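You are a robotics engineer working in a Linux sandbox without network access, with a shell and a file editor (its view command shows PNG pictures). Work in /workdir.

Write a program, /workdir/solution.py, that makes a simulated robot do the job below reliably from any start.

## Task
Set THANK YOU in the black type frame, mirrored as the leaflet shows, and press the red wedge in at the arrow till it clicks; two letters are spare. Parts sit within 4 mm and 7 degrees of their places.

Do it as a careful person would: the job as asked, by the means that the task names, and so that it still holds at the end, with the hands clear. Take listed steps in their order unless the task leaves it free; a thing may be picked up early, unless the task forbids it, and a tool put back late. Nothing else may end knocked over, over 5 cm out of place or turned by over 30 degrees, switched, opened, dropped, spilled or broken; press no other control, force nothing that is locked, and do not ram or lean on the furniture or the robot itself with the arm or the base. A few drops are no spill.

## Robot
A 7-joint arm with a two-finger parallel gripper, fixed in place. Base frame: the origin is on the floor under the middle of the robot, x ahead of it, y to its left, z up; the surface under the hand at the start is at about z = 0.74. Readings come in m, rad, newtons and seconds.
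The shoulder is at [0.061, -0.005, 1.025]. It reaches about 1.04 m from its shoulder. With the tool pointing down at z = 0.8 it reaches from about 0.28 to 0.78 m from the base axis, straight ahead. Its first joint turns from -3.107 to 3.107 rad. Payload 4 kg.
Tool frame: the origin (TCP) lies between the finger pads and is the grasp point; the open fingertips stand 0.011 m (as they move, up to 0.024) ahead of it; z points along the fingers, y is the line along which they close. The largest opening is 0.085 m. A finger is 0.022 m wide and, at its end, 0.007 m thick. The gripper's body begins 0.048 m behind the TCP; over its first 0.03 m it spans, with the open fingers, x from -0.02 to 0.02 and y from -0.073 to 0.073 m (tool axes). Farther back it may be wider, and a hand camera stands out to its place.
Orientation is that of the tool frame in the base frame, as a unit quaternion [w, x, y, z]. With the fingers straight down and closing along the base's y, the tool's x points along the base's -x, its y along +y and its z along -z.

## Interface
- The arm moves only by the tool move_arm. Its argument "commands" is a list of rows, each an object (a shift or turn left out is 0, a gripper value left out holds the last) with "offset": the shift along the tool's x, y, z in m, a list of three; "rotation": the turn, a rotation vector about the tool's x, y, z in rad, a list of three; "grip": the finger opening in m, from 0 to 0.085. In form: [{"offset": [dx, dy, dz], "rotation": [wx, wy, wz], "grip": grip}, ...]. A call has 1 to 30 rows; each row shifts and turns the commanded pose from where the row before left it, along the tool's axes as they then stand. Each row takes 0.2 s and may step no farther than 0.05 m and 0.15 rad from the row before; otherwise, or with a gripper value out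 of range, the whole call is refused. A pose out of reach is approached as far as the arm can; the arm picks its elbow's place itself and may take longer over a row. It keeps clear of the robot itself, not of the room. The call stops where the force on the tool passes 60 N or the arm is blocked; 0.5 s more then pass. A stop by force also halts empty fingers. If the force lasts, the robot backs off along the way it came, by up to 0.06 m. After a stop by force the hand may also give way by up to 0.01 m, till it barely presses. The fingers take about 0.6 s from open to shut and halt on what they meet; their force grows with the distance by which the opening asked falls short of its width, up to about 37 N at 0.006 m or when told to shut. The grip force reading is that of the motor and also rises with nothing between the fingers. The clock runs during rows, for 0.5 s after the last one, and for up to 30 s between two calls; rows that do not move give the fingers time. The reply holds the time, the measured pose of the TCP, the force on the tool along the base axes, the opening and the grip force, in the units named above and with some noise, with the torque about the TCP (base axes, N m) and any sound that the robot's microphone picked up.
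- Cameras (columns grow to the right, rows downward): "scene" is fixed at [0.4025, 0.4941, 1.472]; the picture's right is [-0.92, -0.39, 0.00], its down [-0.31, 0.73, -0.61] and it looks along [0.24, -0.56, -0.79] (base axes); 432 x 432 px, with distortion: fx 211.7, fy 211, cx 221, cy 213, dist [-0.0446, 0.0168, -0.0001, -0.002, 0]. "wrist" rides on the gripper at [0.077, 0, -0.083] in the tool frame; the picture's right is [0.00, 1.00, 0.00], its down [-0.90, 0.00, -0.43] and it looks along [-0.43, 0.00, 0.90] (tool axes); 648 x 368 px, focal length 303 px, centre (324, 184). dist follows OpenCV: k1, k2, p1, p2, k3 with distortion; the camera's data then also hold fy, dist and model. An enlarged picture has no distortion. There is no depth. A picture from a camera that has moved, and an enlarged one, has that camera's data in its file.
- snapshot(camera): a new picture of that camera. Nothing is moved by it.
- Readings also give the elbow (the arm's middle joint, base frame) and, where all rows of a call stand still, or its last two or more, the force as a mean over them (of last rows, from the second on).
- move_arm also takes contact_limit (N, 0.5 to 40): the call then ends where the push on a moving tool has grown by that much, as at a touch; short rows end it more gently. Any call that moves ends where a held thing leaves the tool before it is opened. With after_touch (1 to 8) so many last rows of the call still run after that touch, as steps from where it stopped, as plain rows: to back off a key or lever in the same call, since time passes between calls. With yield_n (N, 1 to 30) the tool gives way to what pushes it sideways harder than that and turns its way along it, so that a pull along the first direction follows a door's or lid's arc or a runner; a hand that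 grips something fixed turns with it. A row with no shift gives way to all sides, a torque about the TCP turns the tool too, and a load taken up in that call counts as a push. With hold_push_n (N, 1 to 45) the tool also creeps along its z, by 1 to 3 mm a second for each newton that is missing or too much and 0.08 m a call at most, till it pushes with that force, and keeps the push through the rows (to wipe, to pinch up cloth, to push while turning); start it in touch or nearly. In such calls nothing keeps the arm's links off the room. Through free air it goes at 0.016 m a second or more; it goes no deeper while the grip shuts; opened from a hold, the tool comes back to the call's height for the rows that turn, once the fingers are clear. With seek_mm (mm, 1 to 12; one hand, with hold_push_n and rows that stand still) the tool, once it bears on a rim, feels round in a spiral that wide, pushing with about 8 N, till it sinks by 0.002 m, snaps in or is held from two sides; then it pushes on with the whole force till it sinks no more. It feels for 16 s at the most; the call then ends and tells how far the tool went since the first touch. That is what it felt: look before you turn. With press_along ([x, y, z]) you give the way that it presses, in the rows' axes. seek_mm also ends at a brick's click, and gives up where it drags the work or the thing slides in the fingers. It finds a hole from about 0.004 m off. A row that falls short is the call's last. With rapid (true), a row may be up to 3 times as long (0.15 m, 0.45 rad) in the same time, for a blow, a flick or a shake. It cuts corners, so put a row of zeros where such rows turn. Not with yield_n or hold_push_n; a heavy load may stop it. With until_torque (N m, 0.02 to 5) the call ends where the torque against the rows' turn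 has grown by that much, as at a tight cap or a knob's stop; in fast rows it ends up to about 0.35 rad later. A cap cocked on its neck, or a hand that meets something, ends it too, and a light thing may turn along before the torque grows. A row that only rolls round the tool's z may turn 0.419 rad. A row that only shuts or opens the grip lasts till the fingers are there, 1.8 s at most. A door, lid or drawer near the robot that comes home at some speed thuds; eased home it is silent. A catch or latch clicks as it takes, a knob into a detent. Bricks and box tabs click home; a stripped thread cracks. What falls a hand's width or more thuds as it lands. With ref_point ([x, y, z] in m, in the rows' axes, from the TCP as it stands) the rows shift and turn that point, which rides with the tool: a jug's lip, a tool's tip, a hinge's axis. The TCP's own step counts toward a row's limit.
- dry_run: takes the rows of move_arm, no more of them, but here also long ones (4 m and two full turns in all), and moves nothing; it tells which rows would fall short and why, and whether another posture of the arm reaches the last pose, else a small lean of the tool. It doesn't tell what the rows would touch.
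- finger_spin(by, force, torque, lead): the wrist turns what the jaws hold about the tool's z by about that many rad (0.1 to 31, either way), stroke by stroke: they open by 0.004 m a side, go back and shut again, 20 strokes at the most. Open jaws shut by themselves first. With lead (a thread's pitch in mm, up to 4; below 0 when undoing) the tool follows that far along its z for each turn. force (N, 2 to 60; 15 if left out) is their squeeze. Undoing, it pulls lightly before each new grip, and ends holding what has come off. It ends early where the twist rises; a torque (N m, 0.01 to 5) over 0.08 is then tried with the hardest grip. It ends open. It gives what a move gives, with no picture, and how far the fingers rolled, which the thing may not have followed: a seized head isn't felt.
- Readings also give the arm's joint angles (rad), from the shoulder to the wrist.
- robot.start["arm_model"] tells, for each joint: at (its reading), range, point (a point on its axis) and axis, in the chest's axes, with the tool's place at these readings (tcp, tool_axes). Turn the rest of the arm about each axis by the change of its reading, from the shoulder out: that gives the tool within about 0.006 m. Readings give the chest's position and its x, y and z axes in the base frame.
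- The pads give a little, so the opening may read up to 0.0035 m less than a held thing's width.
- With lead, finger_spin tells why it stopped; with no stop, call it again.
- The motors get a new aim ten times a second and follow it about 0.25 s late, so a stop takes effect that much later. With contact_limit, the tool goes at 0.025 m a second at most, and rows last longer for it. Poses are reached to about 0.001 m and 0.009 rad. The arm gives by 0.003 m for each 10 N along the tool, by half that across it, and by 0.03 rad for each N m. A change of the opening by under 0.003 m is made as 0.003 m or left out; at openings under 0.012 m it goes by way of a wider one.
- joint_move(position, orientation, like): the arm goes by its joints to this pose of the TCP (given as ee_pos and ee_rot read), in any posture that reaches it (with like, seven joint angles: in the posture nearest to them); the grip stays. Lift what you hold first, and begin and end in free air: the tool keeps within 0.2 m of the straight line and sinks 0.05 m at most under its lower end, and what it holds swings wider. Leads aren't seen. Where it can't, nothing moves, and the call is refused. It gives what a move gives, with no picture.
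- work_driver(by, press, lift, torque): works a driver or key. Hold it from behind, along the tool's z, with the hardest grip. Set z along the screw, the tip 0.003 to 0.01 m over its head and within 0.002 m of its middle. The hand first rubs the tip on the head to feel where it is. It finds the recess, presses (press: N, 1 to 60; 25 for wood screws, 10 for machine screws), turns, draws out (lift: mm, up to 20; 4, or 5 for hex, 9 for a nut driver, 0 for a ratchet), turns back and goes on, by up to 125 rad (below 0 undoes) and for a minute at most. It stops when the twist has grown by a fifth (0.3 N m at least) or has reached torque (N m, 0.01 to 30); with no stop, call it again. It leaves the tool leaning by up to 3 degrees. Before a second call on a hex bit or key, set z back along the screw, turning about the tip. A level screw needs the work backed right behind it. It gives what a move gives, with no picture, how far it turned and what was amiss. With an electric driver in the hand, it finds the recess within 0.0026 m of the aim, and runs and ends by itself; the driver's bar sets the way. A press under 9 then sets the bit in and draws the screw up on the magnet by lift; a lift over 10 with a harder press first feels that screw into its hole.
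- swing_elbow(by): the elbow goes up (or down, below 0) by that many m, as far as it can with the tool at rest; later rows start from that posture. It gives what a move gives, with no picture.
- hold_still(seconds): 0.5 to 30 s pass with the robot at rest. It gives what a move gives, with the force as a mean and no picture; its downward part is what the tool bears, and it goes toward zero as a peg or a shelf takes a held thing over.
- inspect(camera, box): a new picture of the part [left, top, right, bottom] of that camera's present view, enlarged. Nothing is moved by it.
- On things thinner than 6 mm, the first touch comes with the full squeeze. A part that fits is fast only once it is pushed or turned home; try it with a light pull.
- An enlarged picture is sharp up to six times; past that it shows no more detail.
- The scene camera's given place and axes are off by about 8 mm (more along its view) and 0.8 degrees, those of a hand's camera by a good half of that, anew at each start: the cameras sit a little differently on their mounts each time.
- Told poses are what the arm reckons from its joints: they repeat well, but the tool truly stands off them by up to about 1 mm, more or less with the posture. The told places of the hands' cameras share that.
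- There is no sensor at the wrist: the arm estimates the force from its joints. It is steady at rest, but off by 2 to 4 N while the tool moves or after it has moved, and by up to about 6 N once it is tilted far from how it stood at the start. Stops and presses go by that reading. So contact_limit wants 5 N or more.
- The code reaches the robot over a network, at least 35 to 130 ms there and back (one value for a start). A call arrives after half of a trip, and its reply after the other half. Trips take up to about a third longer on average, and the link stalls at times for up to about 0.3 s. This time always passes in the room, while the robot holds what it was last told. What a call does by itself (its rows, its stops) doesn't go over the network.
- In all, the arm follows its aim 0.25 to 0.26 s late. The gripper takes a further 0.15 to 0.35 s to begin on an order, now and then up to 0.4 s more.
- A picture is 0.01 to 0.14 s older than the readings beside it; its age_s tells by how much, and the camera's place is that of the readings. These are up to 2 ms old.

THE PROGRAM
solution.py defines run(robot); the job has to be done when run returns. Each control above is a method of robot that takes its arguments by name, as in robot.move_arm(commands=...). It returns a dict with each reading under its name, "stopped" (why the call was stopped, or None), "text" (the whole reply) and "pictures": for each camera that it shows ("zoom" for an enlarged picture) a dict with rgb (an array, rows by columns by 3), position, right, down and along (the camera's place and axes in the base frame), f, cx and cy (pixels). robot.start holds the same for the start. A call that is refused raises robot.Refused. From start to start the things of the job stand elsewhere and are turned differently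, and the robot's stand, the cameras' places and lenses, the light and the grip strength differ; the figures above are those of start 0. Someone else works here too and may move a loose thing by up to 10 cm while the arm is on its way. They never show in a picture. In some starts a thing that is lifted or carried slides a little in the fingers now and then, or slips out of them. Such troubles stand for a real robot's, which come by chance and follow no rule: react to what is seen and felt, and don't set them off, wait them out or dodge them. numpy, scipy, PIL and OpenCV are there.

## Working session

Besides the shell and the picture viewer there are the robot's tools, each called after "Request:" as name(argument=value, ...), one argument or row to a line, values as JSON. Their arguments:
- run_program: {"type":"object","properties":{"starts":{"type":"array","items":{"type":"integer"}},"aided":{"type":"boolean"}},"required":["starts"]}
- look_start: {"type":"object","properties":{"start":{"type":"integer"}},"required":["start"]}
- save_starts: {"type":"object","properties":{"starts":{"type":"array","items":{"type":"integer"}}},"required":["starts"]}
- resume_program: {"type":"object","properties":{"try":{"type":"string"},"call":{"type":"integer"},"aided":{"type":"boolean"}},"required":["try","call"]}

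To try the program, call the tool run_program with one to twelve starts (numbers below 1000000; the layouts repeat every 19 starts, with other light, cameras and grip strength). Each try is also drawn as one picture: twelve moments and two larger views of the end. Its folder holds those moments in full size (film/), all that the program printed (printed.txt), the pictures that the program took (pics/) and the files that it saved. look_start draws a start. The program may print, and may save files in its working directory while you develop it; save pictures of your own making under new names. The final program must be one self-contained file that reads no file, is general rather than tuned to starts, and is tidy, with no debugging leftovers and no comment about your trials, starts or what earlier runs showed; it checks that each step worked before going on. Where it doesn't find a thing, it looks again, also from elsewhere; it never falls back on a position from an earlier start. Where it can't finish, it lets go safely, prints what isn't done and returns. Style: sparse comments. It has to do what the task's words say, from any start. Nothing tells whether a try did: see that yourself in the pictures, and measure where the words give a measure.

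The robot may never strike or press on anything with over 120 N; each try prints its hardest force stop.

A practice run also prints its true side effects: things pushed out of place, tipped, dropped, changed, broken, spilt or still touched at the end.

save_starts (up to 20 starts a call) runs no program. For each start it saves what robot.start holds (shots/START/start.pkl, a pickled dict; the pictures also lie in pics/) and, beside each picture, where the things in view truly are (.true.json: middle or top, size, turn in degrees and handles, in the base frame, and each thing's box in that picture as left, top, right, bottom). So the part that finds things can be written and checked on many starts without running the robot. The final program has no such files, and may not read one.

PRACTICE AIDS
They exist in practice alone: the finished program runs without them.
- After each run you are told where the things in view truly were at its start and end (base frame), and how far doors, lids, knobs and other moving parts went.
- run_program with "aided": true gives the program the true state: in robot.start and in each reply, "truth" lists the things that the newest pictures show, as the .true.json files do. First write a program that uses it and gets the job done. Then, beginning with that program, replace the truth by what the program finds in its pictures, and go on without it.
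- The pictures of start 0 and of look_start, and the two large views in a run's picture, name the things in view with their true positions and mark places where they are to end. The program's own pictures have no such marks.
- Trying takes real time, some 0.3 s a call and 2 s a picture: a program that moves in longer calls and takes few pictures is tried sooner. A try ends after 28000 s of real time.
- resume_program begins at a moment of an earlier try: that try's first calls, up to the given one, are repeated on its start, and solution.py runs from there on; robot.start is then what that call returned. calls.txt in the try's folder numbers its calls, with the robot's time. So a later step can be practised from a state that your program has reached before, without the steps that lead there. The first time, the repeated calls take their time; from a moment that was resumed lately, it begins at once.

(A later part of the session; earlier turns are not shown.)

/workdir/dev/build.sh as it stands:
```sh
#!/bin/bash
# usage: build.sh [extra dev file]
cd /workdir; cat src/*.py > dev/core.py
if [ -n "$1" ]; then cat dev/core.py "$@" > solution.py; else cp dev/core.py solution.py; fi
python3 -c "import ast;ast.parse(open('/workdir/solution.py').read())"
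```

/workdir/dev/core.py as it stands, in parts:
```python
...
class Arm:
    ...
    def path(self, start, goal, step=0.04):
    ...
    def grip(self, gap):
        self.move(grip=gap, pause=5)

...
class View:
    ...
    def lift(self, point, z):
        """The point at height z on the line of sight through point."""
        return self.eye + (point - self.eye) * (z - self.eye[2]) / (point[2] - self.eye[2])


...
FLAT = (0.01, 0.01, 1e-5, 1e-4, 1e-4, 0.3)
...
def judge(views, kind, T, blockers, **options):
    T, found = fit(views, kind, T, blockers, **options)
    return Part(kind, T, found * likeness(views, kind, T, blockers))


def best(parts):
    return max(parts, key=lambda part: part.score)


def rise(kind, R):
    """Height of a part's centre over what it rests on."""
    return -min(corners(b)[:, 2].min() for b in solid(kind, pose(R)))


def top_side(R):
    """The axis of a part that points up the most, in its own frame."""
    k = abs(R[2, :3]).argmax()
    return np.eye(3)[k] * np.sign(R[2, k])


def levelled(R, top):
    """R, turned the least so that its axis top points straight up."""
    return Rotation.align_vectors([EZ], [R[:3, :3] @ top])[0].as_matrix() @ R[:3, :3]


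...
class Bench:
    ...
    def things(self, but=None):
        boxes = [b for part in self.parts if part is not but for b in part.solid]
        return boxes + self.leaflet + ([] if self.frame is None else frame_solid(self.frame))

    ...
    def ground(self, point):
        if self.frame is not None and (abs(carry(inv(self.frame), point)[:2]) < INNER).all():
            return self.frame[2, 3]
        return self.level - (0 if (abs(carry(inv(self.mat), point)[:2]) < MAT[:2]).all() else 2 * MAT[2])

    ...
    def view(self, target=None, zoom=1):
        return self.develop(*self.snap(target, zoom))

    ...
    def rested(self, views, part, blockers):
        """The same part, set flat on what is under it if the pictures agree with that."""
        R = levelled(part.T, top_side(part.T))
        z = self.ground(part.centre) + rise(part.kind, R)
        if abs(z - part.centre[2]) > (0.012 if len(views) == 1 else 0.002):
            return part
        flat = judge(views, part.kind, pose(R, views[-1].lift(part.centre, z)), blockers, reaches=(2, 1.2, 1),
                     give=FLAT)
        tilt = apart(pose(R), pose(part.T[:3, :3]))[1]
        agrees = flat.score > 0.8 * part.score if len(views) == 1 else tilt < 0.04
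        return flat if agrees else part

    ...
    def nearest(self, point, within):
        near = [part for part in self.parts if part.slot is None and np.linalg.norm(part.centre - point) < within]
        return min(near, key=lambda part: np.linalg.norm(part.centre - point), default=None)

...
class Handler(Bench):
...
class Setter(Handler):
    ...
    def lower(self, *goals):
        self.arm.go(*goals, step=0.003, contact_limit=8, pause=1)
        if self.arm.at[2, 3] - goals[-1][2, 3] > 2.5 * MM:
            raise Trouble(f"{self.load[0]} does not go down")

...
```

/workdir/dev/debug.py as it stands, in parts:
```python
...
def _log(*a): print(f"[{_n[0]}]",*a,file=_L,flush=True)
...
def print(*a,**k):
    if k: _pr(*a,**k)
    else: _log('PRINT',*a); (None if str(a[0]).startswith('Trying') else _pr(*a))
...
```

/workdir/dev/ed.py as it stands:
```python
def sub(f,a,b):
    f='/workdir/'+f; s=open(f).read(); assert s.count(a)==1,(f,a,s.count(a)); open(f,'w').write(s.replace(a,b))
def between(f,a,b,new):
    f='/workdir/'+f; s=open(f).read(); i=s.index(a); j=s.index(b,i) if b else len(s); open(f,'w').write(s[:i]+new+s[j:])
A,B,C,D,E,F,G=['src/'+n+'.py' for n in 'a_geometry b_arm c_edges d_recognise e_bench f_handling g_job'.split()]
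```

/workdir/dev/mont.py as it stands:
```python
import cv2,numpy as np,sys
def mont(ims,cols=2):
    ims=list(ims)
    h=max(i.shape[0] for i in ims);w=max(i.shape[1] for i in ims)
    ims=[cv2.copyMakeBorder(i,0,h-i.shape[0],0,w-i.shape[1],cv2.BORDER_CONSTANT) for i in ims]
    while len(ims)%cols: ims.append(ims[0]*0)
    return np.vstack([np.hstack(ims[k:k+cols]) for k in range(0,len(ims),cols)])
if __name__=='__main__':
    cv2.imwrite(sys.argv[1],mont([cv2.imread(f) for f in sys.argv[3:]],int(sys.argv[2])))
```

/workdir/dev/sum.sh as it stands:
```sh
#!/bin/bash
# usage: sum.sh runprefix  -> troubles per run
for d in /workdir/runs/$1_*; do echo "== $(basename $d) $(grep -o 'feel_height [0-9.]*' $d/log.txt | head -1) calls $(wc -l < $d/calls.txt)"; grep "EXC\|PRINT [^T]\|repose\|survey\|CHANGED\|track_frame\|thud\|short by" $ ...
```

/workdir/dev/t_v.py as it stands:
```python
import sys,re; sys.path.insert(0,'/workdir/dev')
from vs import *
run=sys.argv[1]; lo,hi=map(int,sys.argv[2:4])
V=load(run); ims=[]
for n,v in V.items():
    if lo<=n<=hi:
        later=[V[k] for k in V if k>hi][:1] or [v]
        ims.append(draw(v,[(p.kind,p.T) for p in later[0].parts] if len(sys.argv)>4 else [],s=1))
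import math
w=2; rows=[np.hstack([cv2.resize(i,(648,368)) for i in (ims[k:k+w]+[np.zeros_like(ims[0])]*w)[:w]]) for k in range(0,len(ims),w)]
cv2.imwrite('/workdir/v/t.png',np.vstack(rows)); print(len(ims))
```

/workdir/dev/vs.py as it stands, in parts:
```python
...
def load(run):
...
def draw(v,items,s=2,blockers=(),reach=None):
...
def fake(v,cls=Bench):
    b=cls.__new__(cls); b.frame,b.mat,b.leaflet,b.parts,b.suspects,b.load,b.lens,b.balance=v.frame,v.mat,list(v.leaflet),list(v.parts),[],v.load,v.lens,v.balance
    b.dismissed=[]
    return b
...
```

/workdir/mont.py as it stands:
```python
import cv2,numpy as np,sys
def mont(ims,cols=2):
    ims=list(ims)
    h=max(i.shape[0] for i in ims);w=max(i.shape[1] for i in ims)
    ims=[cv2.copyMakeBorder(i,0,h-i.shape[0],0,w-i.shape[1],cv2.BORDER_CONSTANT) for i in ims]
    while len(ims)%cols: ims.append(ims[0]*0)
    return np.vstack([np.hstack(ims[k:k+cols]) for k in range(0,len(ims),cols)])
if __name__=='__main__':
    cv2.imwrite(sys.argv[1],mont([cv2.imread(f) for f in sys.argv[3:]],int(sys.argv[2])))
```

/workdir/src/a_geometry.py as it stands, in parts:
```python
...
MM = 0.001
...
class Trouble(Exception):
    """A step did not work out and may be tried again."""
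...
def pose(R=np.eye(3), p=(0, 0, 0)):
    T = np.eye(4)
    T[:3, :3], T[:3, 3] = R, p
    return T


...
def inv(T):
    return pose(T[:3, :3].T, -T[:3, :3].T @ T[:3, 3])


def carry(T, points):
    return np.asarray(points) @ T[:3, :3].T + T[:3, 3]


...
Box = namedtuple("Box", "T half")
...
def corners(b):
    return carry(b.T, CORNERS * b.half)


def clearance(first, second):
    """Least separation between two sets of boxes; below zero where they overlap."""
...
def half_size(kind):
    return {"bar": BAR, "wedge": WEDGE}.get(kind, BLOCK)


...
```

```bash
cd /workdir; grep -v "tip \[" runs/015_start9/log.txt | cut -c1-220; for r in 014_start13 014_start18; do grep -v "tip \[" runs/$r/log.txt | grep -B4 -A12 "missed\|not go down" | cut -c1-220; done
```

```text
[4] track_frame moved 1.2 [615.66 -83.85] -89.98 (0.5s)
[4] review K d(-0.9 -0.4 0.5) a0 s0.49 | N d(-0.9 -0.5 0.5) a1 s0.48 | A d(-0.9 -0.1 0.0) a1 s0.47 | H | T | ba | he | U | O d(-0.8 -0.4 0.3) a2 s0.53 | Y d(0.2 -0.4 0.4) a5 s0.60 | he d(-1.0 -0.6 1.0) a2 s0.58 (4.3s)
[19] survey V0.70 wedge0.70 E0.70 K0.49 N0.48 A0.47 H0.58 T0.59 bar0.77 heart0.53 U0.55 O0.53 Y0.60 heart0.58 bar0.68 suspects [(0.17, [0.44, 0.01]), (1.0, [0.54, -0.24])] (6.5s)
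[26] examine bar [ 0.55 -0.17  0.75] -> bar@[ 536.98 -180.56  759.08] top[ 0  0 -1] yaw-88 tilt26 s0.66 nv3 (9.2s)
[33] take bar@[ 536.98 -180.58  759.15] top[ 0  0 -1] yaw-88 tilt26 s0.66 ang [-85.  -8.  26.] w14 o19 gap14.1 strain0.24 (0.3s)
[35]   load CHANGED [0.01 0.09 4.11] [0.  6.1 0. ]
[41] put_down bar@[ 514.77 -265.02  758.12] top[ 0  0 -1] yaw60 tilt1 s0.00 (0.1s)
[49] examine bar [ 0.52 -0.27  0.76] -> bar@[ 514.43 -262.44  758.12] top[ 0  0 -1] yaw60 tilt1 s0.61 nv3 (9.1s)
[55] take bar@[ 514.62 -262.32  758.11] top[ 0  0 -1] yaw60 tilt1 s0.61 ang [60. -0. -0.] w14 o25 gap14.1 strain0.00 (0.2s)
[58] track_frame moved 1.4 [614.72 -84.83] -90.15 (0.0s)
[70] review K | N | A | H | T | ba d(-0.0 1.3 0.0) a0 s0.85 | he | U | O | Y | he | ba d(-0.4 -13.4 -0.0) a1 s0.71 (4.3s)
[75] push_bar  (0.0s)
[80] review K | N | A | H | T | ba d(-0.2 1.8 -0.0) a0 s0.80 | he d(-1.2 0.2 -0.1) a0 s0.67 | U | O | Y | he | ba (4.4s)
[87] examine wedge [ 0.51 -0.16  0.76] -> wedge@[ 501.25 -155.91  757.12] top[ 0 -1  0] yaw110 tilt0 s0.80 nv3 (1.6s)
[93] take wedge@[ 501.32 -155.89  757.12] top[ 0 -1  0] yaw110 tilt0 s0.80 ang [110.  -0.   0.] w22 o33 gap22.0 strain0.06 (0.2s)
[101] put_down wedge@[ 514.49 -204.73  757.12] top[ 0 -1  0] yaw-30 tilt0 s0.00 (0.1s)
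[109] examine wedge [ 0.51 -0.2   0.76] -> wedge@[ 513.6  -204.22  757.11] top[0 1 0] yaw150 tilt0 s0.57 nv3 (5.2s)
[118] take wedge@[ 513.61 -204.04  757.11] top[0 1 0] yaw150 tilt0 s0.57 ang [-120.   45.    0.] w56 o67 gap55.9 strain0.43 (0.3s)
[125] put_down wedge@[ 514.47 -204.36  761.47] top[0 0 1] yaw150 tilt0 s0.00 (0.1s)
[132] examine wedge [ 0.51 -0.2   0.76] -> wedge@[ 514.26 -203.97  761.12] top[0 0 1] yaw150 tilt0 s0.67 nv3 (1.7s)
[139] take wedge@[ 514.23 -203.99  761.12] top[0 0 1] yaw150 tilt0 s0.67 ang [-30.   0.  -0.] w14 o25 gap14.1 strain0.00 (0.2s)
[141]   load CHANGED [-1.06  0.3   3.23] [ 0.   0.4 -0. ]
[154] review K | N | A | H | T | ba d(0.1 1.3 0.0) a0 s0.82 | he | U | O | Y | he | ba | we d(0.3 -1.0 1.4) a2 s0.73 (4.8s)
[158]   !! move_arm  ['heard: snap'] [0.5698, -0.0844, 0.8009] [-4.8, 1.8, 22.8]
[159] press_wedge None (0.0s)
[163] review K | N | A | H | T | ba | he | U | O | Y | he | ba | we (4.8s)
[163] PRINT THANK YOU is set and the wedge has clicked in.
[184] take T@[ 489.67 -275.48  759.93] top[0 0 1] yaw-30 tilt0 s0.91 ang [-30.  -0.   0.] w30 o41 gap30.0 strain0.00 (0.2s)
[201] review K | N | A d(-0.7 -0.7 0.5) a0 s0.49 | H | T d(-0.6 -1.5 0.3) a0 s0.59 (2.6s)
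[207] examine bar [ 0.54 -0.02  0.76] -> bar@[543.78 -14.1  763.53] top[0 0 1] yaw-94 tilt4 s0.56 nv3 (9.6s)
[214]   !! move_arm stopped in row 5: the held thing left the tool; th [] [0.5442, -0.0168, 0.7905] [-3.4, -1.3, 2.4]
[214]   EXC take Trouble('the fingers missed bar') [0. 0. 0.] [-3.4, -1.3, 2.4]
[214] PRINT Trying again: the fingers missed bar
[216] recover  (0.0s)
[220] review K | N | A d(-0.6 -1.0 1.1) a0 s0.47 | H | T d(-0.7 -1.8 0.9) a0 s0.55 (3.0s)
[228] examine bar [ 0.54 -0.02  0.76] -> bar@[546.43 -18.03 757.92] top[0 0 1] yaw-94 tilt0 s0.64 nv3 (9.8s)
[236] take bar@[546.31 -18.06 757.92] top[0 0 1] yaw-94 tilt0 s0.64 ang [-94.  -0.  -0.] w14 o25 gap14.0 strain0.00 (0.3s)
[251] review K | N | A | H | T d(-0.7 -1.7 0.5) a0 s0.68 | ba d(-0.5 -20.1 -0.0) a0 s0.75 (2.7s)
[258] push_bar  (0.0s)
[262] review K | N | A | H | T | ba (3.2s)
[264] examine heart [0.74 0.03 0.76] -> heart@[737.03  27.21 759.92] top[0 0 1] yaw-102 tilt0 s0.87 nv1 (0.8s)
[271] take heart@[736.92  27.5  759.92] top[0 0 1] yaw-102 tilt0 s0.87 ang [-102.   -0.   -0.] w30 o41 gap30.0 strain0.31 (0.1s)
[284] review K | N | A | H | T | ba | he (3.4s)
[286] examine U [0.57 0.17 0.76] -> U@[568.04 167.9  759.92] top[0 0 1] yaw-72 tilt0 s0.90 nv1 (0.7s)
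[294] take U@[567.83 168.11 759.93] top[0 0 1] yaw-73 tilt0 s0.90 ang [-72.  -0.   0.] w30 o41 gap30.0 strain0.00 (0.1s)
[92] recover  (0.0s)
[97] review K (1.9s)
[101] examine N [0.63 0.02 0.76] -> N@[632.81  22.93 760.12] top[0 0 1] yaw74 tilt0 s0.89 nv1 (0.7s)
[107] take N@[632.74  22.91 760.12] top[0 0 1] yaw74 tilt0 s0.89 ang [74. -0.  0.] w30 o41 gap29.9 strain0.00 (0.2s)
[114]   EXC fill Trouble('N does not go down') [-0.06 -0.4   3.03] [-2.9, -1.0, 5.0]
[114] PRINT Trying again: N does not go down
[119]   !! move_arm stopped in row 9: the force on the tool changed by [] [0.5649, 0.0358, 0.7917] [0.5, 0.1, 0.6]
[122] recover  (0.3s)
[128] review K (1.0s)
[133] examine N [0.56 0.04 0.77] -> N@[564.86  35.9  760.12] top[0 0 1] yaw90 tilt0 s0.88 nv1 (0.6s)
[140] take N@[564.82  36.08 760.13] top[0 0 1] yaw90 tilt0 s0.88 ang [-90.   0.  -0.] w30 o41 gap29.9 strain0.00 (0.2s)
[153] review K | N (1.4s)
[155] examine A [ 0.71 -0.41  0.76] -> A@[ 712.31 -405.16  760.12] top[0 0 1] yaw175 tilt0 s0.90 nv1 (0.8s)
[162] take A@[ 712.38 -405.15  760.12] top[0 0 1] yaw175 tilt0 s0.90 ang [-95.  43.  -0.] w24 o35 gap24.0 strain0.46 (0.2s)
[172] put_down A@[ 490.47 -294.25  760.58] top[0 0 1] yaw-30 tilt0 s0.00 (0.2s)
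[174] examine A [ 0.49 -0.29  0.76] -> A@[ 490.67 -294.03  760.12] top[0 0 1] yaw-30 tilt0 s0.91 nv1 (0.8s)
[181] take A@[ 490.49 -293.9   760.13] top[0 0 1] yaw-30 tilt0 s0.91 ang [-30.  -0.  -0.] w30 o41 gap29.9 strain0.00 (0.2s)
[198] review K | N | A (1.8s)
```

```bash
cd /workdir; grep -A12 "^\[107\] take N" runs/014_start18/log.txt | cut -c1-200; grep -A9 "^\[140\] take N" runs/014_start18/log.txt | cut -c1-200; sed -n 108,116p runs/014_start18/calls.txt; python3 dev/t_v.py 014_start18 105 128
```

```text
[107] take N@[632.74  22.91 760.12] top[0 0 1] yaw74 tilt0 s0.89 ang [74. -0.  0.] w30 o41 gap29.9 strain0.00 (0.2s)
[112]      tip [-21.64  33.44  16.38] err [-0.63 -0.56  1.63] F [-0.3 -0.6  2. ]
[113]      tip [-24.88  34.04  16.38] err [1.4  0.04 1.63] F [ 2.7 -0.2  1.9]
[114]      tip [-24.65  36.94  16.28] err [ 0.4  -0.06  3.03] F [ 1.  -2.9  5. ]
[114]   EXC fill Trouble('N does not go down') [-0.06 -0.4   3.03] [-2.9, -1.0, 5.0]
[114] PRINT Trying again: N does not go down
[119]   !! move_arm stopped in row 9: the force on the tool changed by [] [0.5649, 0.0358, 0.7917] [0.5, 0.1, 0.6]
[122] recover  (0.3s)
[128] review K (1.0s)
[133] examine N [0.56 0.04 0.77] -> N@[564.86  35.9  760.12] top[0 0 1] yaw90 tilt0 s0.88 nv1 (0.6s)
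[140] take N@[564.82  36.08 760.13] top[0 0 1] yaw90 tilt0 s0.88 ang [-90.   0.  -0.] w30 o41 gap29.9 strain0.00 (0.2s)
[145]      tip [-21.18  33.97  14.19] err [-0.39  0.07 -0.46] F [-1.1 -0.2 -0.2]
[146]      tip [-25.52  33.65  14.49] err [ 1.34 -0.22 -0.16] F [ 1.5 -0.7 -0.7]
[140] take N@[564.82  36.08 760.13] top[0 0 1] yaw90 tilt0 s0.88 ang [-90.   0.  -0.] w30 o41 gap29.9 strain0.00 (0.2s)
[145]      tip [-21.18  33.97  14.19] err [-0.39  0.07 -0.46] F [-1.1 -0.2 -0.2]
[146]      tip [-25.52  33.65  14.49] err [ 1.34 -0.22 -0.16] F [ 1.5 -0.7 -0.7]
[147]      tip [-25.41  36.68  13.19] err [ 0.34 -0.32  0.04] F [ 0.1 -0.7 -0.1]
[153] review K | N (1.4s)
[155] examine A [ 0.71 -0.41  0.76] -> A@[ 712.31 -405.16  760.12] top[0 0 1] yaw175 tilt0 s0.90 nv1 (0.8s)
[162] take A@[ 712.38 -405.15  760.12] top[0 0 1] yaw175 tilt0 s0.90 ang [-95.  43.  -0.] w24 o35 gap24.0 strain0.46 (0.2s)
[172] put_down A@[ 490.47 -294.25  760.58] top[0 0 1] yaw-30 tilt0 s0.00 (0.2s)
[174] examine A [ 0.49 -0.29  0.76] -> A@[ 490.67 -294.03  760.12] top[0 0 1] yaw-30 tilt0 s0.91 nv1 (0.8s)
[181] take A@[ 490.49 -293.9   760.13] top[0 0 1] yaw-30 tilt0 s0.91 ang [-30.  -0.  -0.] w30 o41 gap29.9 strain0.00 (0.2s)
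108 175.5 s move_arm
109 175.6 s inspect
110 175.7 s snapshot
111 176.6 s move_arm
112 179.2 s move_arm
113 180.2 s move_arm
114 181.6 s move_arm
115 182.7 s move_arm
116 184.1 s move_arm
4
```

View /workdir/v/t.png

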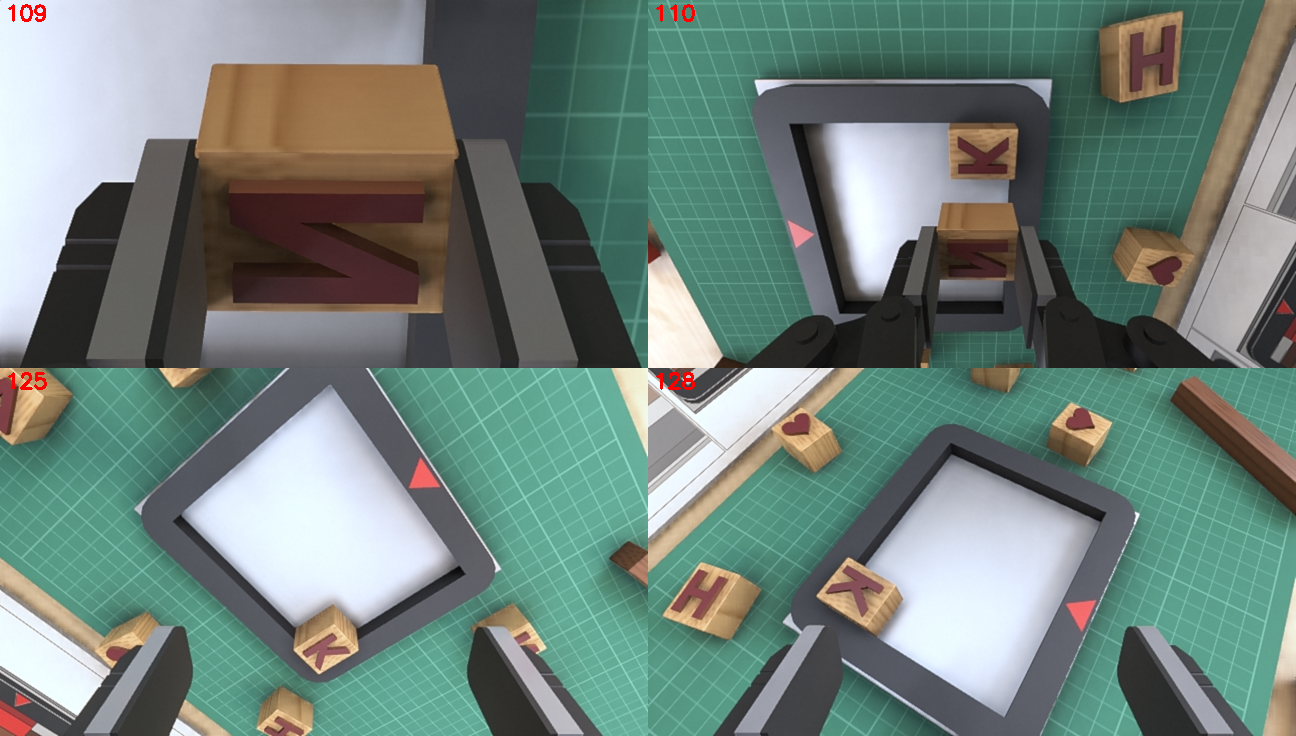

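```bash
cd /workdir; cat > dev/t_b.py <<'E'
import sys,re; sys.path.insert(0,'/workdir/dev')
from vs import *
V=load('014_start13'); ks=[k for k in V if 202<=k<=212]; print(ks)
vs=[V[k] for k in ks[:3]]; b=fake(V[ks[-1]])
bar=b.nearest(np.array([.544,-.014,.76]),.03); bl=b.things(bar)
print(bar.centre*1000)
R=levelled(bar.T,top_side(bar.T)); z=b.ground(bar.centre)+rise('bar',R)
res=[]
for v in vs:
    q=judge(vs,'bar',pose(R,v.lift(bar.centre,z)),bl,give=FLAT); r=judge(vs,'bar',q.T,bl,reaches=(2,1.2,1)); print(q.centre*1000,q.score,r.centre*1000,r.score); res.append(r)
ims=[draw(v,[('bar',bar.T)],s=1) for v in vs]; ims2=[draw(v,[('bar',best(res).T)],s=1) for v in vs]
cv2.imwrite('v/t.png',np.hstack([np.vstack(ims),np.vstack(ims2)]))
E
python3 dev/t_b.py
```

```text
[203, 205, 207, 209]
[543.78 -14.1  763.53]
[543.03 -17.49 757.92] 0.44474200883886694 [542.94 -17.35 757.26] 0.5162974592909296
[543.03 -17.49 757.92] 0.4447225687116416 [542.94 -17.35 757.26] 0.5162832283412692
[543.41 -12.63 757.92] 0.3808268401341826 [543.45 -12.05 756.06] 0.4640801740782085
```

View /workdir/v/t.png

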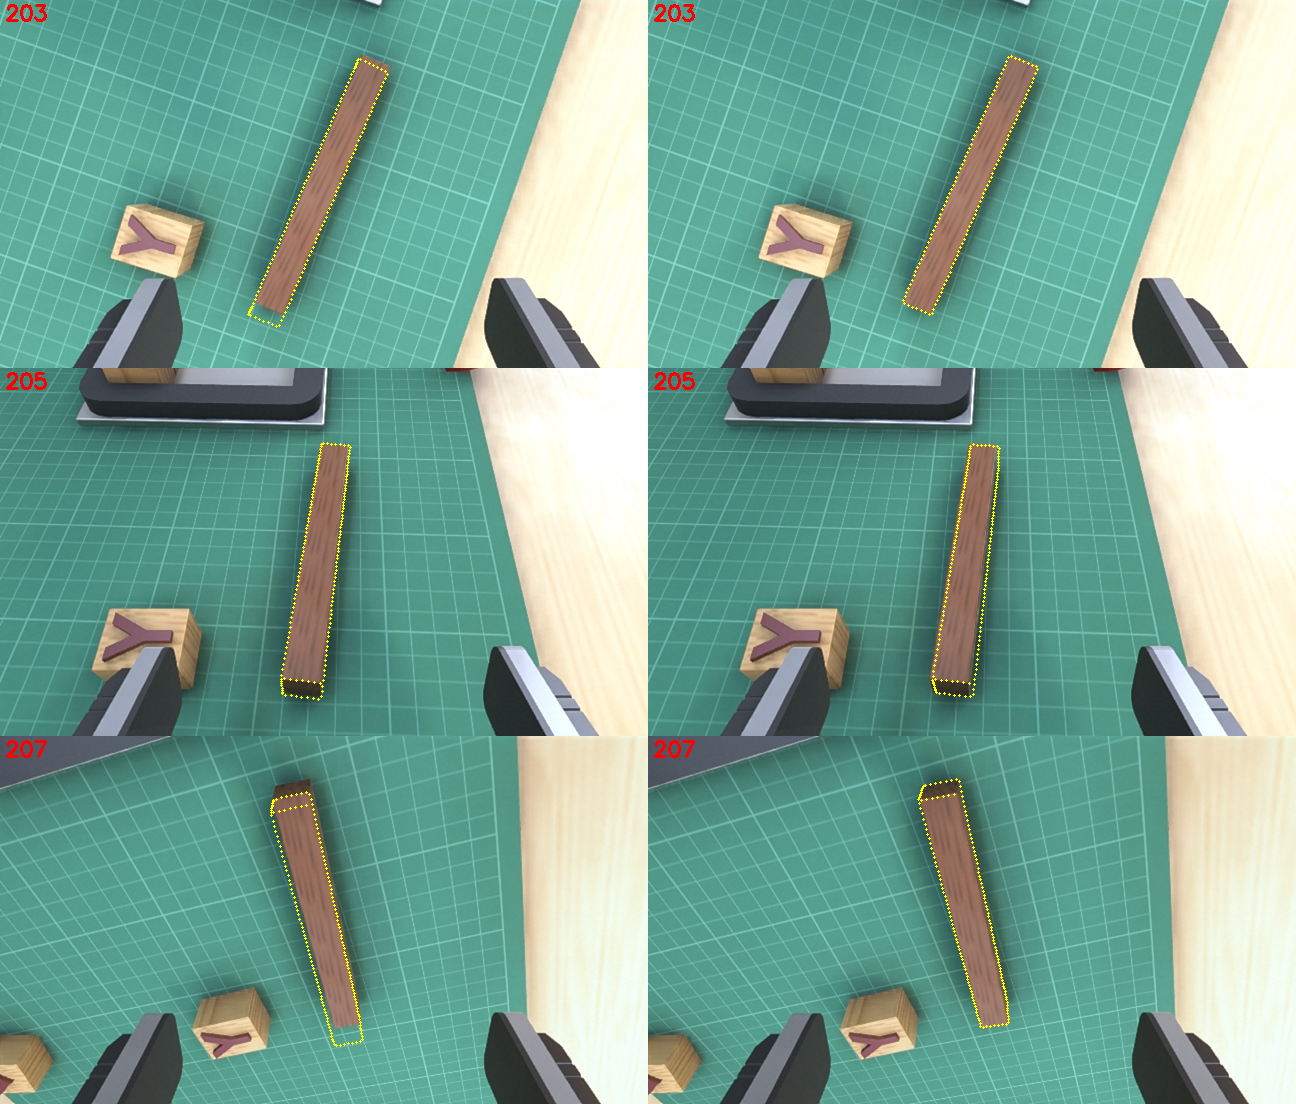

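```bash
cd /workdir; python3 - <<'E'
import sys; sys.path.insert(0,'/workdir/dev')
from ed import *
sub(E,'''        z = self.ground(part.centre) + rise(part.kind, R)
        if abs(z''','''        z = self.ground(part.centre) + rise(part.kind, R)
        grounds = {self.ground(point) for point in corners(Box(part.T, half_size(part.kind) + 2 * MM))}
        if part.kind == "bar" and len(grounds) == 1 and clearance(part.solid, blockers) > 4 * MM:
            flat = best(judge(views, "bar", pose(R, view.lift(part.centre, z)), blockers, give=FLAT) for view in views)
            return flat if flat.score > 0.65 * part.score else part
        if abs(z''')
sub(G,'''goals[-1][2, 3] > 2.5 * MM''','''goals[-1][2, 3] > 4 * MM''')
E
cat > dev/stress.py <<'E'


# ---- dev only: practise recovery by opening the fingers on the way
_rng=np.random.default_rng(); _drops=[0]; _tr=Bench.travel
def _travel(self,goal,grip=None):
    if self.load and _drops[0]<7 and _rng.random()<0.22 and not _S.get('rec'):
        arm=self.arm; path=arm.path(arm.aim,goal,0.01); t=_rng.choice([_rng.random(),1-0.5*_rng.random()**2])
        _tr(self,path[min(len(path)-1,int(t*len(path)))]); _drops[0]+=1
        g=arm.gap; _log('DROP',self.load[0],carry(inv(self.frame),arm.at[:3,3])*1000)
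        arm.grip(g+0.012); arm.grip(max(0,g-0.01))
        raise Trouble('practice drop')
    _tr(self,goal,grip)
Bench.travel=_travel
_rc=Handler.recover
def _recover(self):
    _S['rec']=1
    try: _rc(self)
    finally: _S['rec']=0
Handler.recover=_recover
E
sed -i 's/EXC\\|PRINT/DROP\\|shove\\|EXC\\|PRINT/' dev/sum.sh; dev/build.sh dev/debug.py dev/stress.py
```

```text
(no output)
```

Request:
run_program(
  starts=[1,4,10,14,16,3],
  aided=true,
)

```text
start 1: the program ran to its end; ended at 1358 s after 724 calls; force stops 0; side effects: none; picture: runs/016_start1/film.png
truly, at the start (base frame, m): letter t type block middle [0.7, -0.126, 0.762], turned -26.0 degrees; letter h type block middle [0.65, 0.219, 0.762], turned 89.0 degrees; letter a type block middle [0.7, -0.204, 0.762], turned -2.0 degrees; letter n type block middle [0.685, 0.422, 0.762], turned 16.0 degrees; letter k type block middle [0.71, 0.185, 0.762], turned 83.0 degrees; heart type block middle [0.713, 0.024, 0.762], turned -2.0 degrees; letter y type block middle [0.57, 0.271, 0.762], turned -92.0 degrees; letter o type block middle [0.689, -0.274, 0.762], turned -133.0 degrees; letter u type block middle [0.652, 0.368, 0.762], turned -75.0 degrees; heart type block middle [0.741, -0.06, 0.762], turned 119.0 degrees; spacing bar middle [0.547, 0.401, 0.758], turned 149.0 degrees; spacing bar middle [0.449, -0.2, 0.757], turned 32.0 degrees; red locking wedge middle [0.537, -0.054, 0.757], turned 8.0 degrees; black type frame middle [0.615, 0.065, 0.758], turned -90.0 degrees; green project board middle [0.615, 0.065, 0.745], turned -90.0 degrees; letter e type block middle [0.605, -0.15, 0.762], turned -94.0 degrees
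truly, at the end (base frame, m): letter t type block middle [0.652, 0.018, 0.767], turned -90.0 degrees; letter h type block middle [0.652, 0.042, 0.767], turned 90.0 degrees; letter a type block middle [0.652, 0.066, 0.767], turned -90.0 degrees; letter n type block middle [0.652, 0.09, 0.767], turned -90.0 degrees; letter k type block middle [0.652, 0.114, 0.767], turned -90.0 degrees; heart type block middle [0.608, 0.114, 0.767], turned -90.0 degrees; letter y type block middle [0.608, 0.042, 0.767], turned -90.0 degrees; letter o type block middle [0.608, 0.066, 0.767], turned -90.0 degrees; letter u type block middle [0.608, 0.09, 0.767], turned -90.0 degrees; heart type block middle [0.608, 0.018, 0.767], turned -90.0 degrees; spacing bar middle [0.586, 0.066, 0.763], turned 90.0 degrees; spacing bar middle [0.63, 0.066, 0.763], turned 90.0 degrees; red locking wedge middle [0.571, 0.065, 0.766], turned -90.0 degrees; black type frame middle [0.615, 0.065, 0.758], turned -90.0 degrees; green project board middle [0.615, 0.065, 0.745], turned -90.0 degrees; letter v type block middle [0.68, -0.08, 0.762], turned -85.0 degrees
THANK YOU is set and the wedge has clicked in.

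start 4: the program ran to its end; ended at 1704 s after 997 calls; force stops 0; side effects: none; picture: runs/016_start4/film.png
truly, at the start (base frame, m): letter t type block middle [0.668, -0.202, 0.762], turned 106.0 degrees; letter h type block middle [0.733, 0.009, 0.762], turned -26.0 degrees; letter a type block middle [0.646, -0.367, 0.762], turned -50.0 degrees; letter n type block middle [0.736, 0.357, 0.762], turned 32.0 degrees; letter k type block middle [0.679, 0.121, 0.762], turned 178.0 degrees; heart type block middle [0.752, -0.096, 0.762], turned 21.0 degrees; letter y type block middle [0.647, 0.183, 0.762], turned -116.0 degrees; letter o type block middle [0.594, -0.332, 0.762], turned 27.0 degrees; letter u type block middle [0.642, 0.287, 0.762], turned 152.0 degrees; heart type block middle [0.757, 0.197, 0.762], turned -60.0 degrees; spacing bar middle [0.497, 0.206, 0.758], turned -159.0 degrees; spacing bar middle [0.408, 0.08, 0.748], turned -92.0 degrees; red locking wedge middle [0.536, -0.128, 0.757], turned 130.0 degrees; black type frame middle [0.615, 0.015, 0.758], turned -90.0 degrees; green project board middle [0.615, 0.015, 0.745], turned -90.0 degrees; letter v type block middle [0.68, -0.13, 0.762], turned -85.0 degrees
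truly, at the end (base frame, m): letter t type block middle [0.54, 0.137, 0.762], turned -90.0 degrees; letter h type block middle [0.59, -0.104, 0.762], turned 90.0 degrees; letter a type block middle [0.516, 0.197, 0.762], turned 120.0 degrees; letter n type block middle [0.49, 0.256, 0.762], turned -60.0 degrees; letter k type block middle [0.59, 0.165, 0.762], turned -150.0 degrees; heart type block middle [0.752, -0.096, 0.762], turned 21.0 degrees; letter y type block middle [0.647, 0.183, 0.762], turned -116.0 degrees; letter o type block middle [0.594, -0.332, 0.762], turned 27.0 degrees; letter u type block middle [0.642, 0.287, 0.762], turned 152.0 degrees; heart type block middle [0.757, 0.197, 0.762], turned -60.0 degrees; spacing bar middle [0.611, 0.015, 0.763], turned 90.0 degrees; spacing bar middle [0.408, 0.08, 0.748], turned -92.0 degrees; red locking wedge middle [0.536, -0.128, 0.757], turned 130.0 degrees; black type frame middle [0.616, 0.015, 0.758], turned -90.0 degrees; green project board middle [0.615, 0.015, 0.745], turned -90.0 degrees; letter v type block middle [0.68, -0.13, 0.762], turned -85.0 degrees
Stopping: no more headway
Not set: K, N, A, H, T, bar, heart, U, O, Y, heart, bar, wedge
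The wedge has not clicked in.

start 10: the program ran to its end; ended at 945 s after 581 calls; force stops 0; side effects: none; picture: runs/016_start10/film.png
truly, at the start (base frame, m): letter t type block middle [0.605, -0.28, 0.762], turned -86.0 degrees; letter h type block middle [0.745, 0.054, 0.762], turned 179.0 degrees; letter a type block middle [0.711, -0.435, 0.762], turned -13.0 degrees; letter n type block middle [0.605, 0.209, 0.762], turned 96.0 degrees; letter k type block middle [0.748, -0.173, 0.762], turned -77.0 degrees; heart type block middle [0.734, -0.097, 0.762], turned 22.0 degrees; letter y type block middle [0.674, 0.073, 0.762], turned 112.0 degrees; letter o type block middle [0.709, -0.507, 0.762], turned -116.0 degrees; letter u type block middle [0.731, 0.115, 0.762], turned 4.0 degrees; heart type block middle [0.74, -0.007, 0.762], turned -18.0 degrees; spacing bar middle [0.502, 0.156, 0.758], turned -107.0 degrees; spacing bar middle [0.475, -0.37, 0.758], turned -65.0 degrees; red locking wedge middle [0.444, -0.053, 0.747], turned -90.0 degrees
truly, at the end (base frame, m): letter t type block middle [0.652, -0.182, 0.767], turned -90.0 degrees; letter h type block middle [0.652, -0.158, 0.767], turned 90.0 degrees; letter a type block middle [0.652, -0.134, 0.767], turned -90.0 degrees; letter n type block middle [0.652, -0.11, 0.767], turned 90.0 degrees; letter k type block middle [0.652, -0.086, 0.767], turned -90.0 degrees; heart type block middle [0.608, -0.182, 0.767], turned -90.0 degrees; letter y type block middle [0.608, -0.158, 0.767], turned -90.0 degrees; letter o type block middle [0.608, -0.134, 0.767], turned -90.0 degrees; letter u type block middle [0.608, -0.11, 0.767], turned -90.0 degrees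; heart type block middle [0.608, -0.086, 0.767], turned -90.0 degrees; spacing bar middle [0.586, -0.134, 0.763], turned -90.0 degrees; spacing bar middle [0.63, -0.134, 0.763], turned -90.0 degrees; red locking wedge middle [0.571, -0.135, 0.766], turned 90.0 degrees; black type frame middle [0.615, -0.135, 0.758], turned -90.0 degrees; green project board middle [0.615, -0.135, 0.745], turned -90.0 degrees; letter v type block middle [0.68, -0.28, 0.762], turned -85.0 degrees
THANK YOU is set and the wedge has clicked in.

start 14: the program ran to its end; ended at 1347 s after 703 calls; force stops 0; side effects: none; picture: runs/016_start14/film.png
truly, at the start (base frame, m): letter t type block middle [0.726, -0.152, 0.762], turned -1.0 degrees; letter h type block middle [0.755, 0.115, 0.762], turned -88.0 degrees; letter a type block middle [0.71, -0.349, 0.762], turned 157.0 degrees; letter n type block middle [0.754, 0.263, 0.762], turned 41.0 degrees; letter k type block middle [0.749, 0.04, 0.762], turned 139.0 degrees; heart type block middle [0.733, -0.247, 0.762], turned 76.0 degrees; letter y type block middle [0.631, 0.161, 0.762], turned 46.0 degrees; letter o type block middle [0.645, -0.383, 0.762], turned -57.0 degrees; letter u type block middle [0.575, 0.226, 0.762], turned 110.0 degrees; heart type block middle [0.626, 0.083, 0.762], turned -36.0 degrees; spacing bar middle [0.454, 0.19, 0.758], turned 2.0 degrees; spacing bar middle [0.481, -0.191, 0.758], turned -99.0 degrees; red locking wedge middle [0.501, 0.085, 0.757], turned -168.0 degrees; letter e type block middle [0.605, -0.25, 0.762], turned -94.0 degrees; black type frame middle [0.615, -0.035, 0.758], turned -90.0 degrees; green project board middle [0.615, -0.035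, 0.745], turned -90.0 degrees
truly, at the end (base frame, m): letter t type block middle [0.652, -0.082, 0.767], turned -90.0 degrees; letter h type block middle [0.652, -0.058, 0.767], turned -90.0 degrees; letter a type block middle [0.652, -0.034, 0.767], turned -90.0 degrees; letter n type block middle [0.652, -0.01, 0.767], turned 90.0 degrees; letter k type block middle [0.652, 0.014, 0.767], turned -90.0 degrees; heart type block middle [0.608, -0.082, 0.767], turned -90.0 degrees; letter y type block middle [0.608, -0.058, 0.767], turned -90.0 degrees; letter o type block middle [0.608, -0.034, 0.767], turned -90.0 degrees; letter u type block middle [0.608, -0.009, 0.767], turned -90.0 degrees; heart type block middle [0.608, 0.015, 0.767], turned -90.0 degrees; spacing bar middle [0.63, -0.035, 0.763], turned 90.0 degrees; spacing bar middle [0.586, -0.034, 0.763], turned -90.0 degrees; red locking wedge middle [0.571, -0.034, 0.766], turned 90.0 degrees; black type frame middle [0.615, -0.034, 0.758], turned -90.0 degrees; green project board middle [0.615, -0.035, 0.745], turned -90.0 degrees; letter v type block middle [0.68, -0.18, 0.762], turned -85.0 degrees
THANK YOU is set and the wedge has clicked in.

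start 16: the program ran to its end; ended at 1041 s after 641 calls; force stops 0; side effects: forme wedge is still touched; picture: runs/016_start16/film.png
truly, at the start (base frame, m): letter t type block middle [0.677, -0.014, 0.762], turned -2.0 degrees; letter h type block middle [0.749, -0.002, 0.762], turned -58.0 degrees; letter a type block middle [0.753, -0.433, 0.762], turned -129.0 degrees; letter n type block middle [0.733, 0.104, 0.762], turned 4.0 degrees; letter k type block middle [0.728, -0.285, 0.762], turned 164.0 degrees; heart type block middle [0.664, -0.347, 0.762], turned 172.0 degrees; letter y type block middle [0.731, -0.108, 0.762], turned 140.0 degrees; letter o type block middle [0.708, -0.494, 0.762], turned -92.0 degrees; letter u type block middle [0.587, 0.241, 0.762], turned 72.0 degrees; heart type block middle [0.747, 0.052, 0.762], turned 164.0 degrees; spacing bar middle [0.476, 0.111, 0.758], turned 148.0 degrees; spacing bar middle [0.5, -0.265, 0.758], turned 158.0 degrees; red locking wedge middle [0.465, -0.034, 0.757], turned 155.0 degrees; black type frame middle [0.615, -0.135, 0.758], turned -90.0 degrees; green project board middle [0.615, -0.135, 0.745], turned -90.0 degrees; letter v type block middle [0.68, -0.28, 0.762], turned -85.0 degrees
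truly, at the end (base frame, m): letter t type block middle [0.652, -0.182, 0.767], turned -90.0 degrees; letter h type block middle [0.652, -0.158, 0.767], turned -90.0 degrees; letter a type block middle [0.652, -0.134, 0.767], turned -90.0 degrees; letter n type block middle [0.652, -0.11, 0.767], turned 90.0 degrees; letter k type block middle [0.652, -0.086, 0.767], turned -90.0 degrees; heart type block middle [0.608, -0.183, 0.767], turned -90.0 degrees; letter y type block middle [0.608, -0.158, 0.767], turned -90.0 degrees; letter o type block middle [0.608, -0.134, 0.767], turned 90.0 degrees; letter u type block middle [0.608, -0.11, 0.767], turned -90.0 degrees; heart type block middle [0.608, -0.086, 0.767], turned -90.0 degrees; spacing bar middle [0.63, -0.134, 0.763], turned 90.0 degrees; spacing bar middle [0.586, -0.134, 0.763], turned 90.0 degrees; red locking wedge middle [0.564, 0.006, 0.803], turned 0.0 degrees; black type frame middle [0.615, -0.135, 0.758], turned -90.0 degrees; green project board middle [0.615, -0.135, 0.745], turned -90.0 degrees; type setting leaflet middle [0.898, -0.163, 0.873], turned -89.0 degrees
Stopping: no more headway
Not set: wedge
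The wedge has not clicked in.

start 3: the program ran to its end; ended at 1262 s after 770 calls; force stops 0; side effects: none; picture: runs/016_start3/film.png
truly, at the start (base frame, m): letter t type block middle [0.573, -0.356, 0.762], turned -122.0 degrees; letter h type block middle [0.74, -0.151, 0.762], turned 104.0 degrees; letter n type block middle [0.607, 0.13, 0.762], turned -3.0 degrees; letter k type block middle [0.716, -0.099, 0.762], turned -118.0 degrees; heart type block middle [0.744, -0.392, 0.762], turned -91.0 degrees; letter y type block middle [0.709, -0.005, 0.762], turned -35.0 degrees; letter o type block middle [0.568, -0.546, 0.762], turned 91.0 degrees; letter u type block middle [0.69, 0.075, 0.762], turned 37.0 degrees; heart type block middle [0.605, -0.04, 0.762], turned -95.0 degrees; spacing bar middle [0.4, -0.119, 0.748], turned 43.0 degrees; spacing bar middle [0.437, -0.426, 0.754], turned -70.0 degrees; red locking wedge middle [0.485, -0.249, 0.757], turned 113.0 degrees; black type frame middle [0.615, -0.185, 0.758], turned -90.0 degrees; green project board middle [0.615, -0.185, 0.745], turned -90.0 degrees; letter e type block middle [0.605, -0.4, 0.762], turned -94.0 degrees; letter v type block middle [0.68, -0.33, 0.762], turned -85.0 degrees
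truly, at the end (base frame, m): letter t type block middle [0.652, -0.232, 0.767], turned -90.0 degrees; letter h type block middle [0.652, -0.208, 0.767], turned 90.0 degrees; letter a type block middle [0.652, -0.184, 0.767], turned -90.0 degrees; letter n type block middle [0.652, -0.16, 0.767], turned 90.0 degrees; letter k type block middle [0.652, -0.136, 0.767], turned -90.0 degrees; heart type block middle [0.608, -0.233, 0.767], turned -90.0 degrees; letter y type block middle [0.608, -0.208, 0.767], turned -90.0 degrees; letter o type block middle [0.608, -0.184, 0.767], turned 90.0 degrees; letter u type block middle [0.608, -0.16, 0.767], turned -90.0 degrees; heart type block middle [0.608, -0.136, 0.767], turned -90.0 degrees; spacing bar middle [0.586, -0.185, 0.763], turned 90.0 degrees; spacing bar middle [0.63, -0.184, 0.763], turned -90.0 degrees; red locking wedge middle [0.571, -0.185, 0.766], turned 90.0 degrees; black type frame middle [0.615, -0.185, 0.758], turned -90.0 degrees; green project board middle [0.615, -0.185, 0.745], turned -90.0 degrees; letter v type block middle [0.68, -0.33, 0.762], turned -85.0 degrees
THANK YOU is set and the wedge has clicked in.
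```

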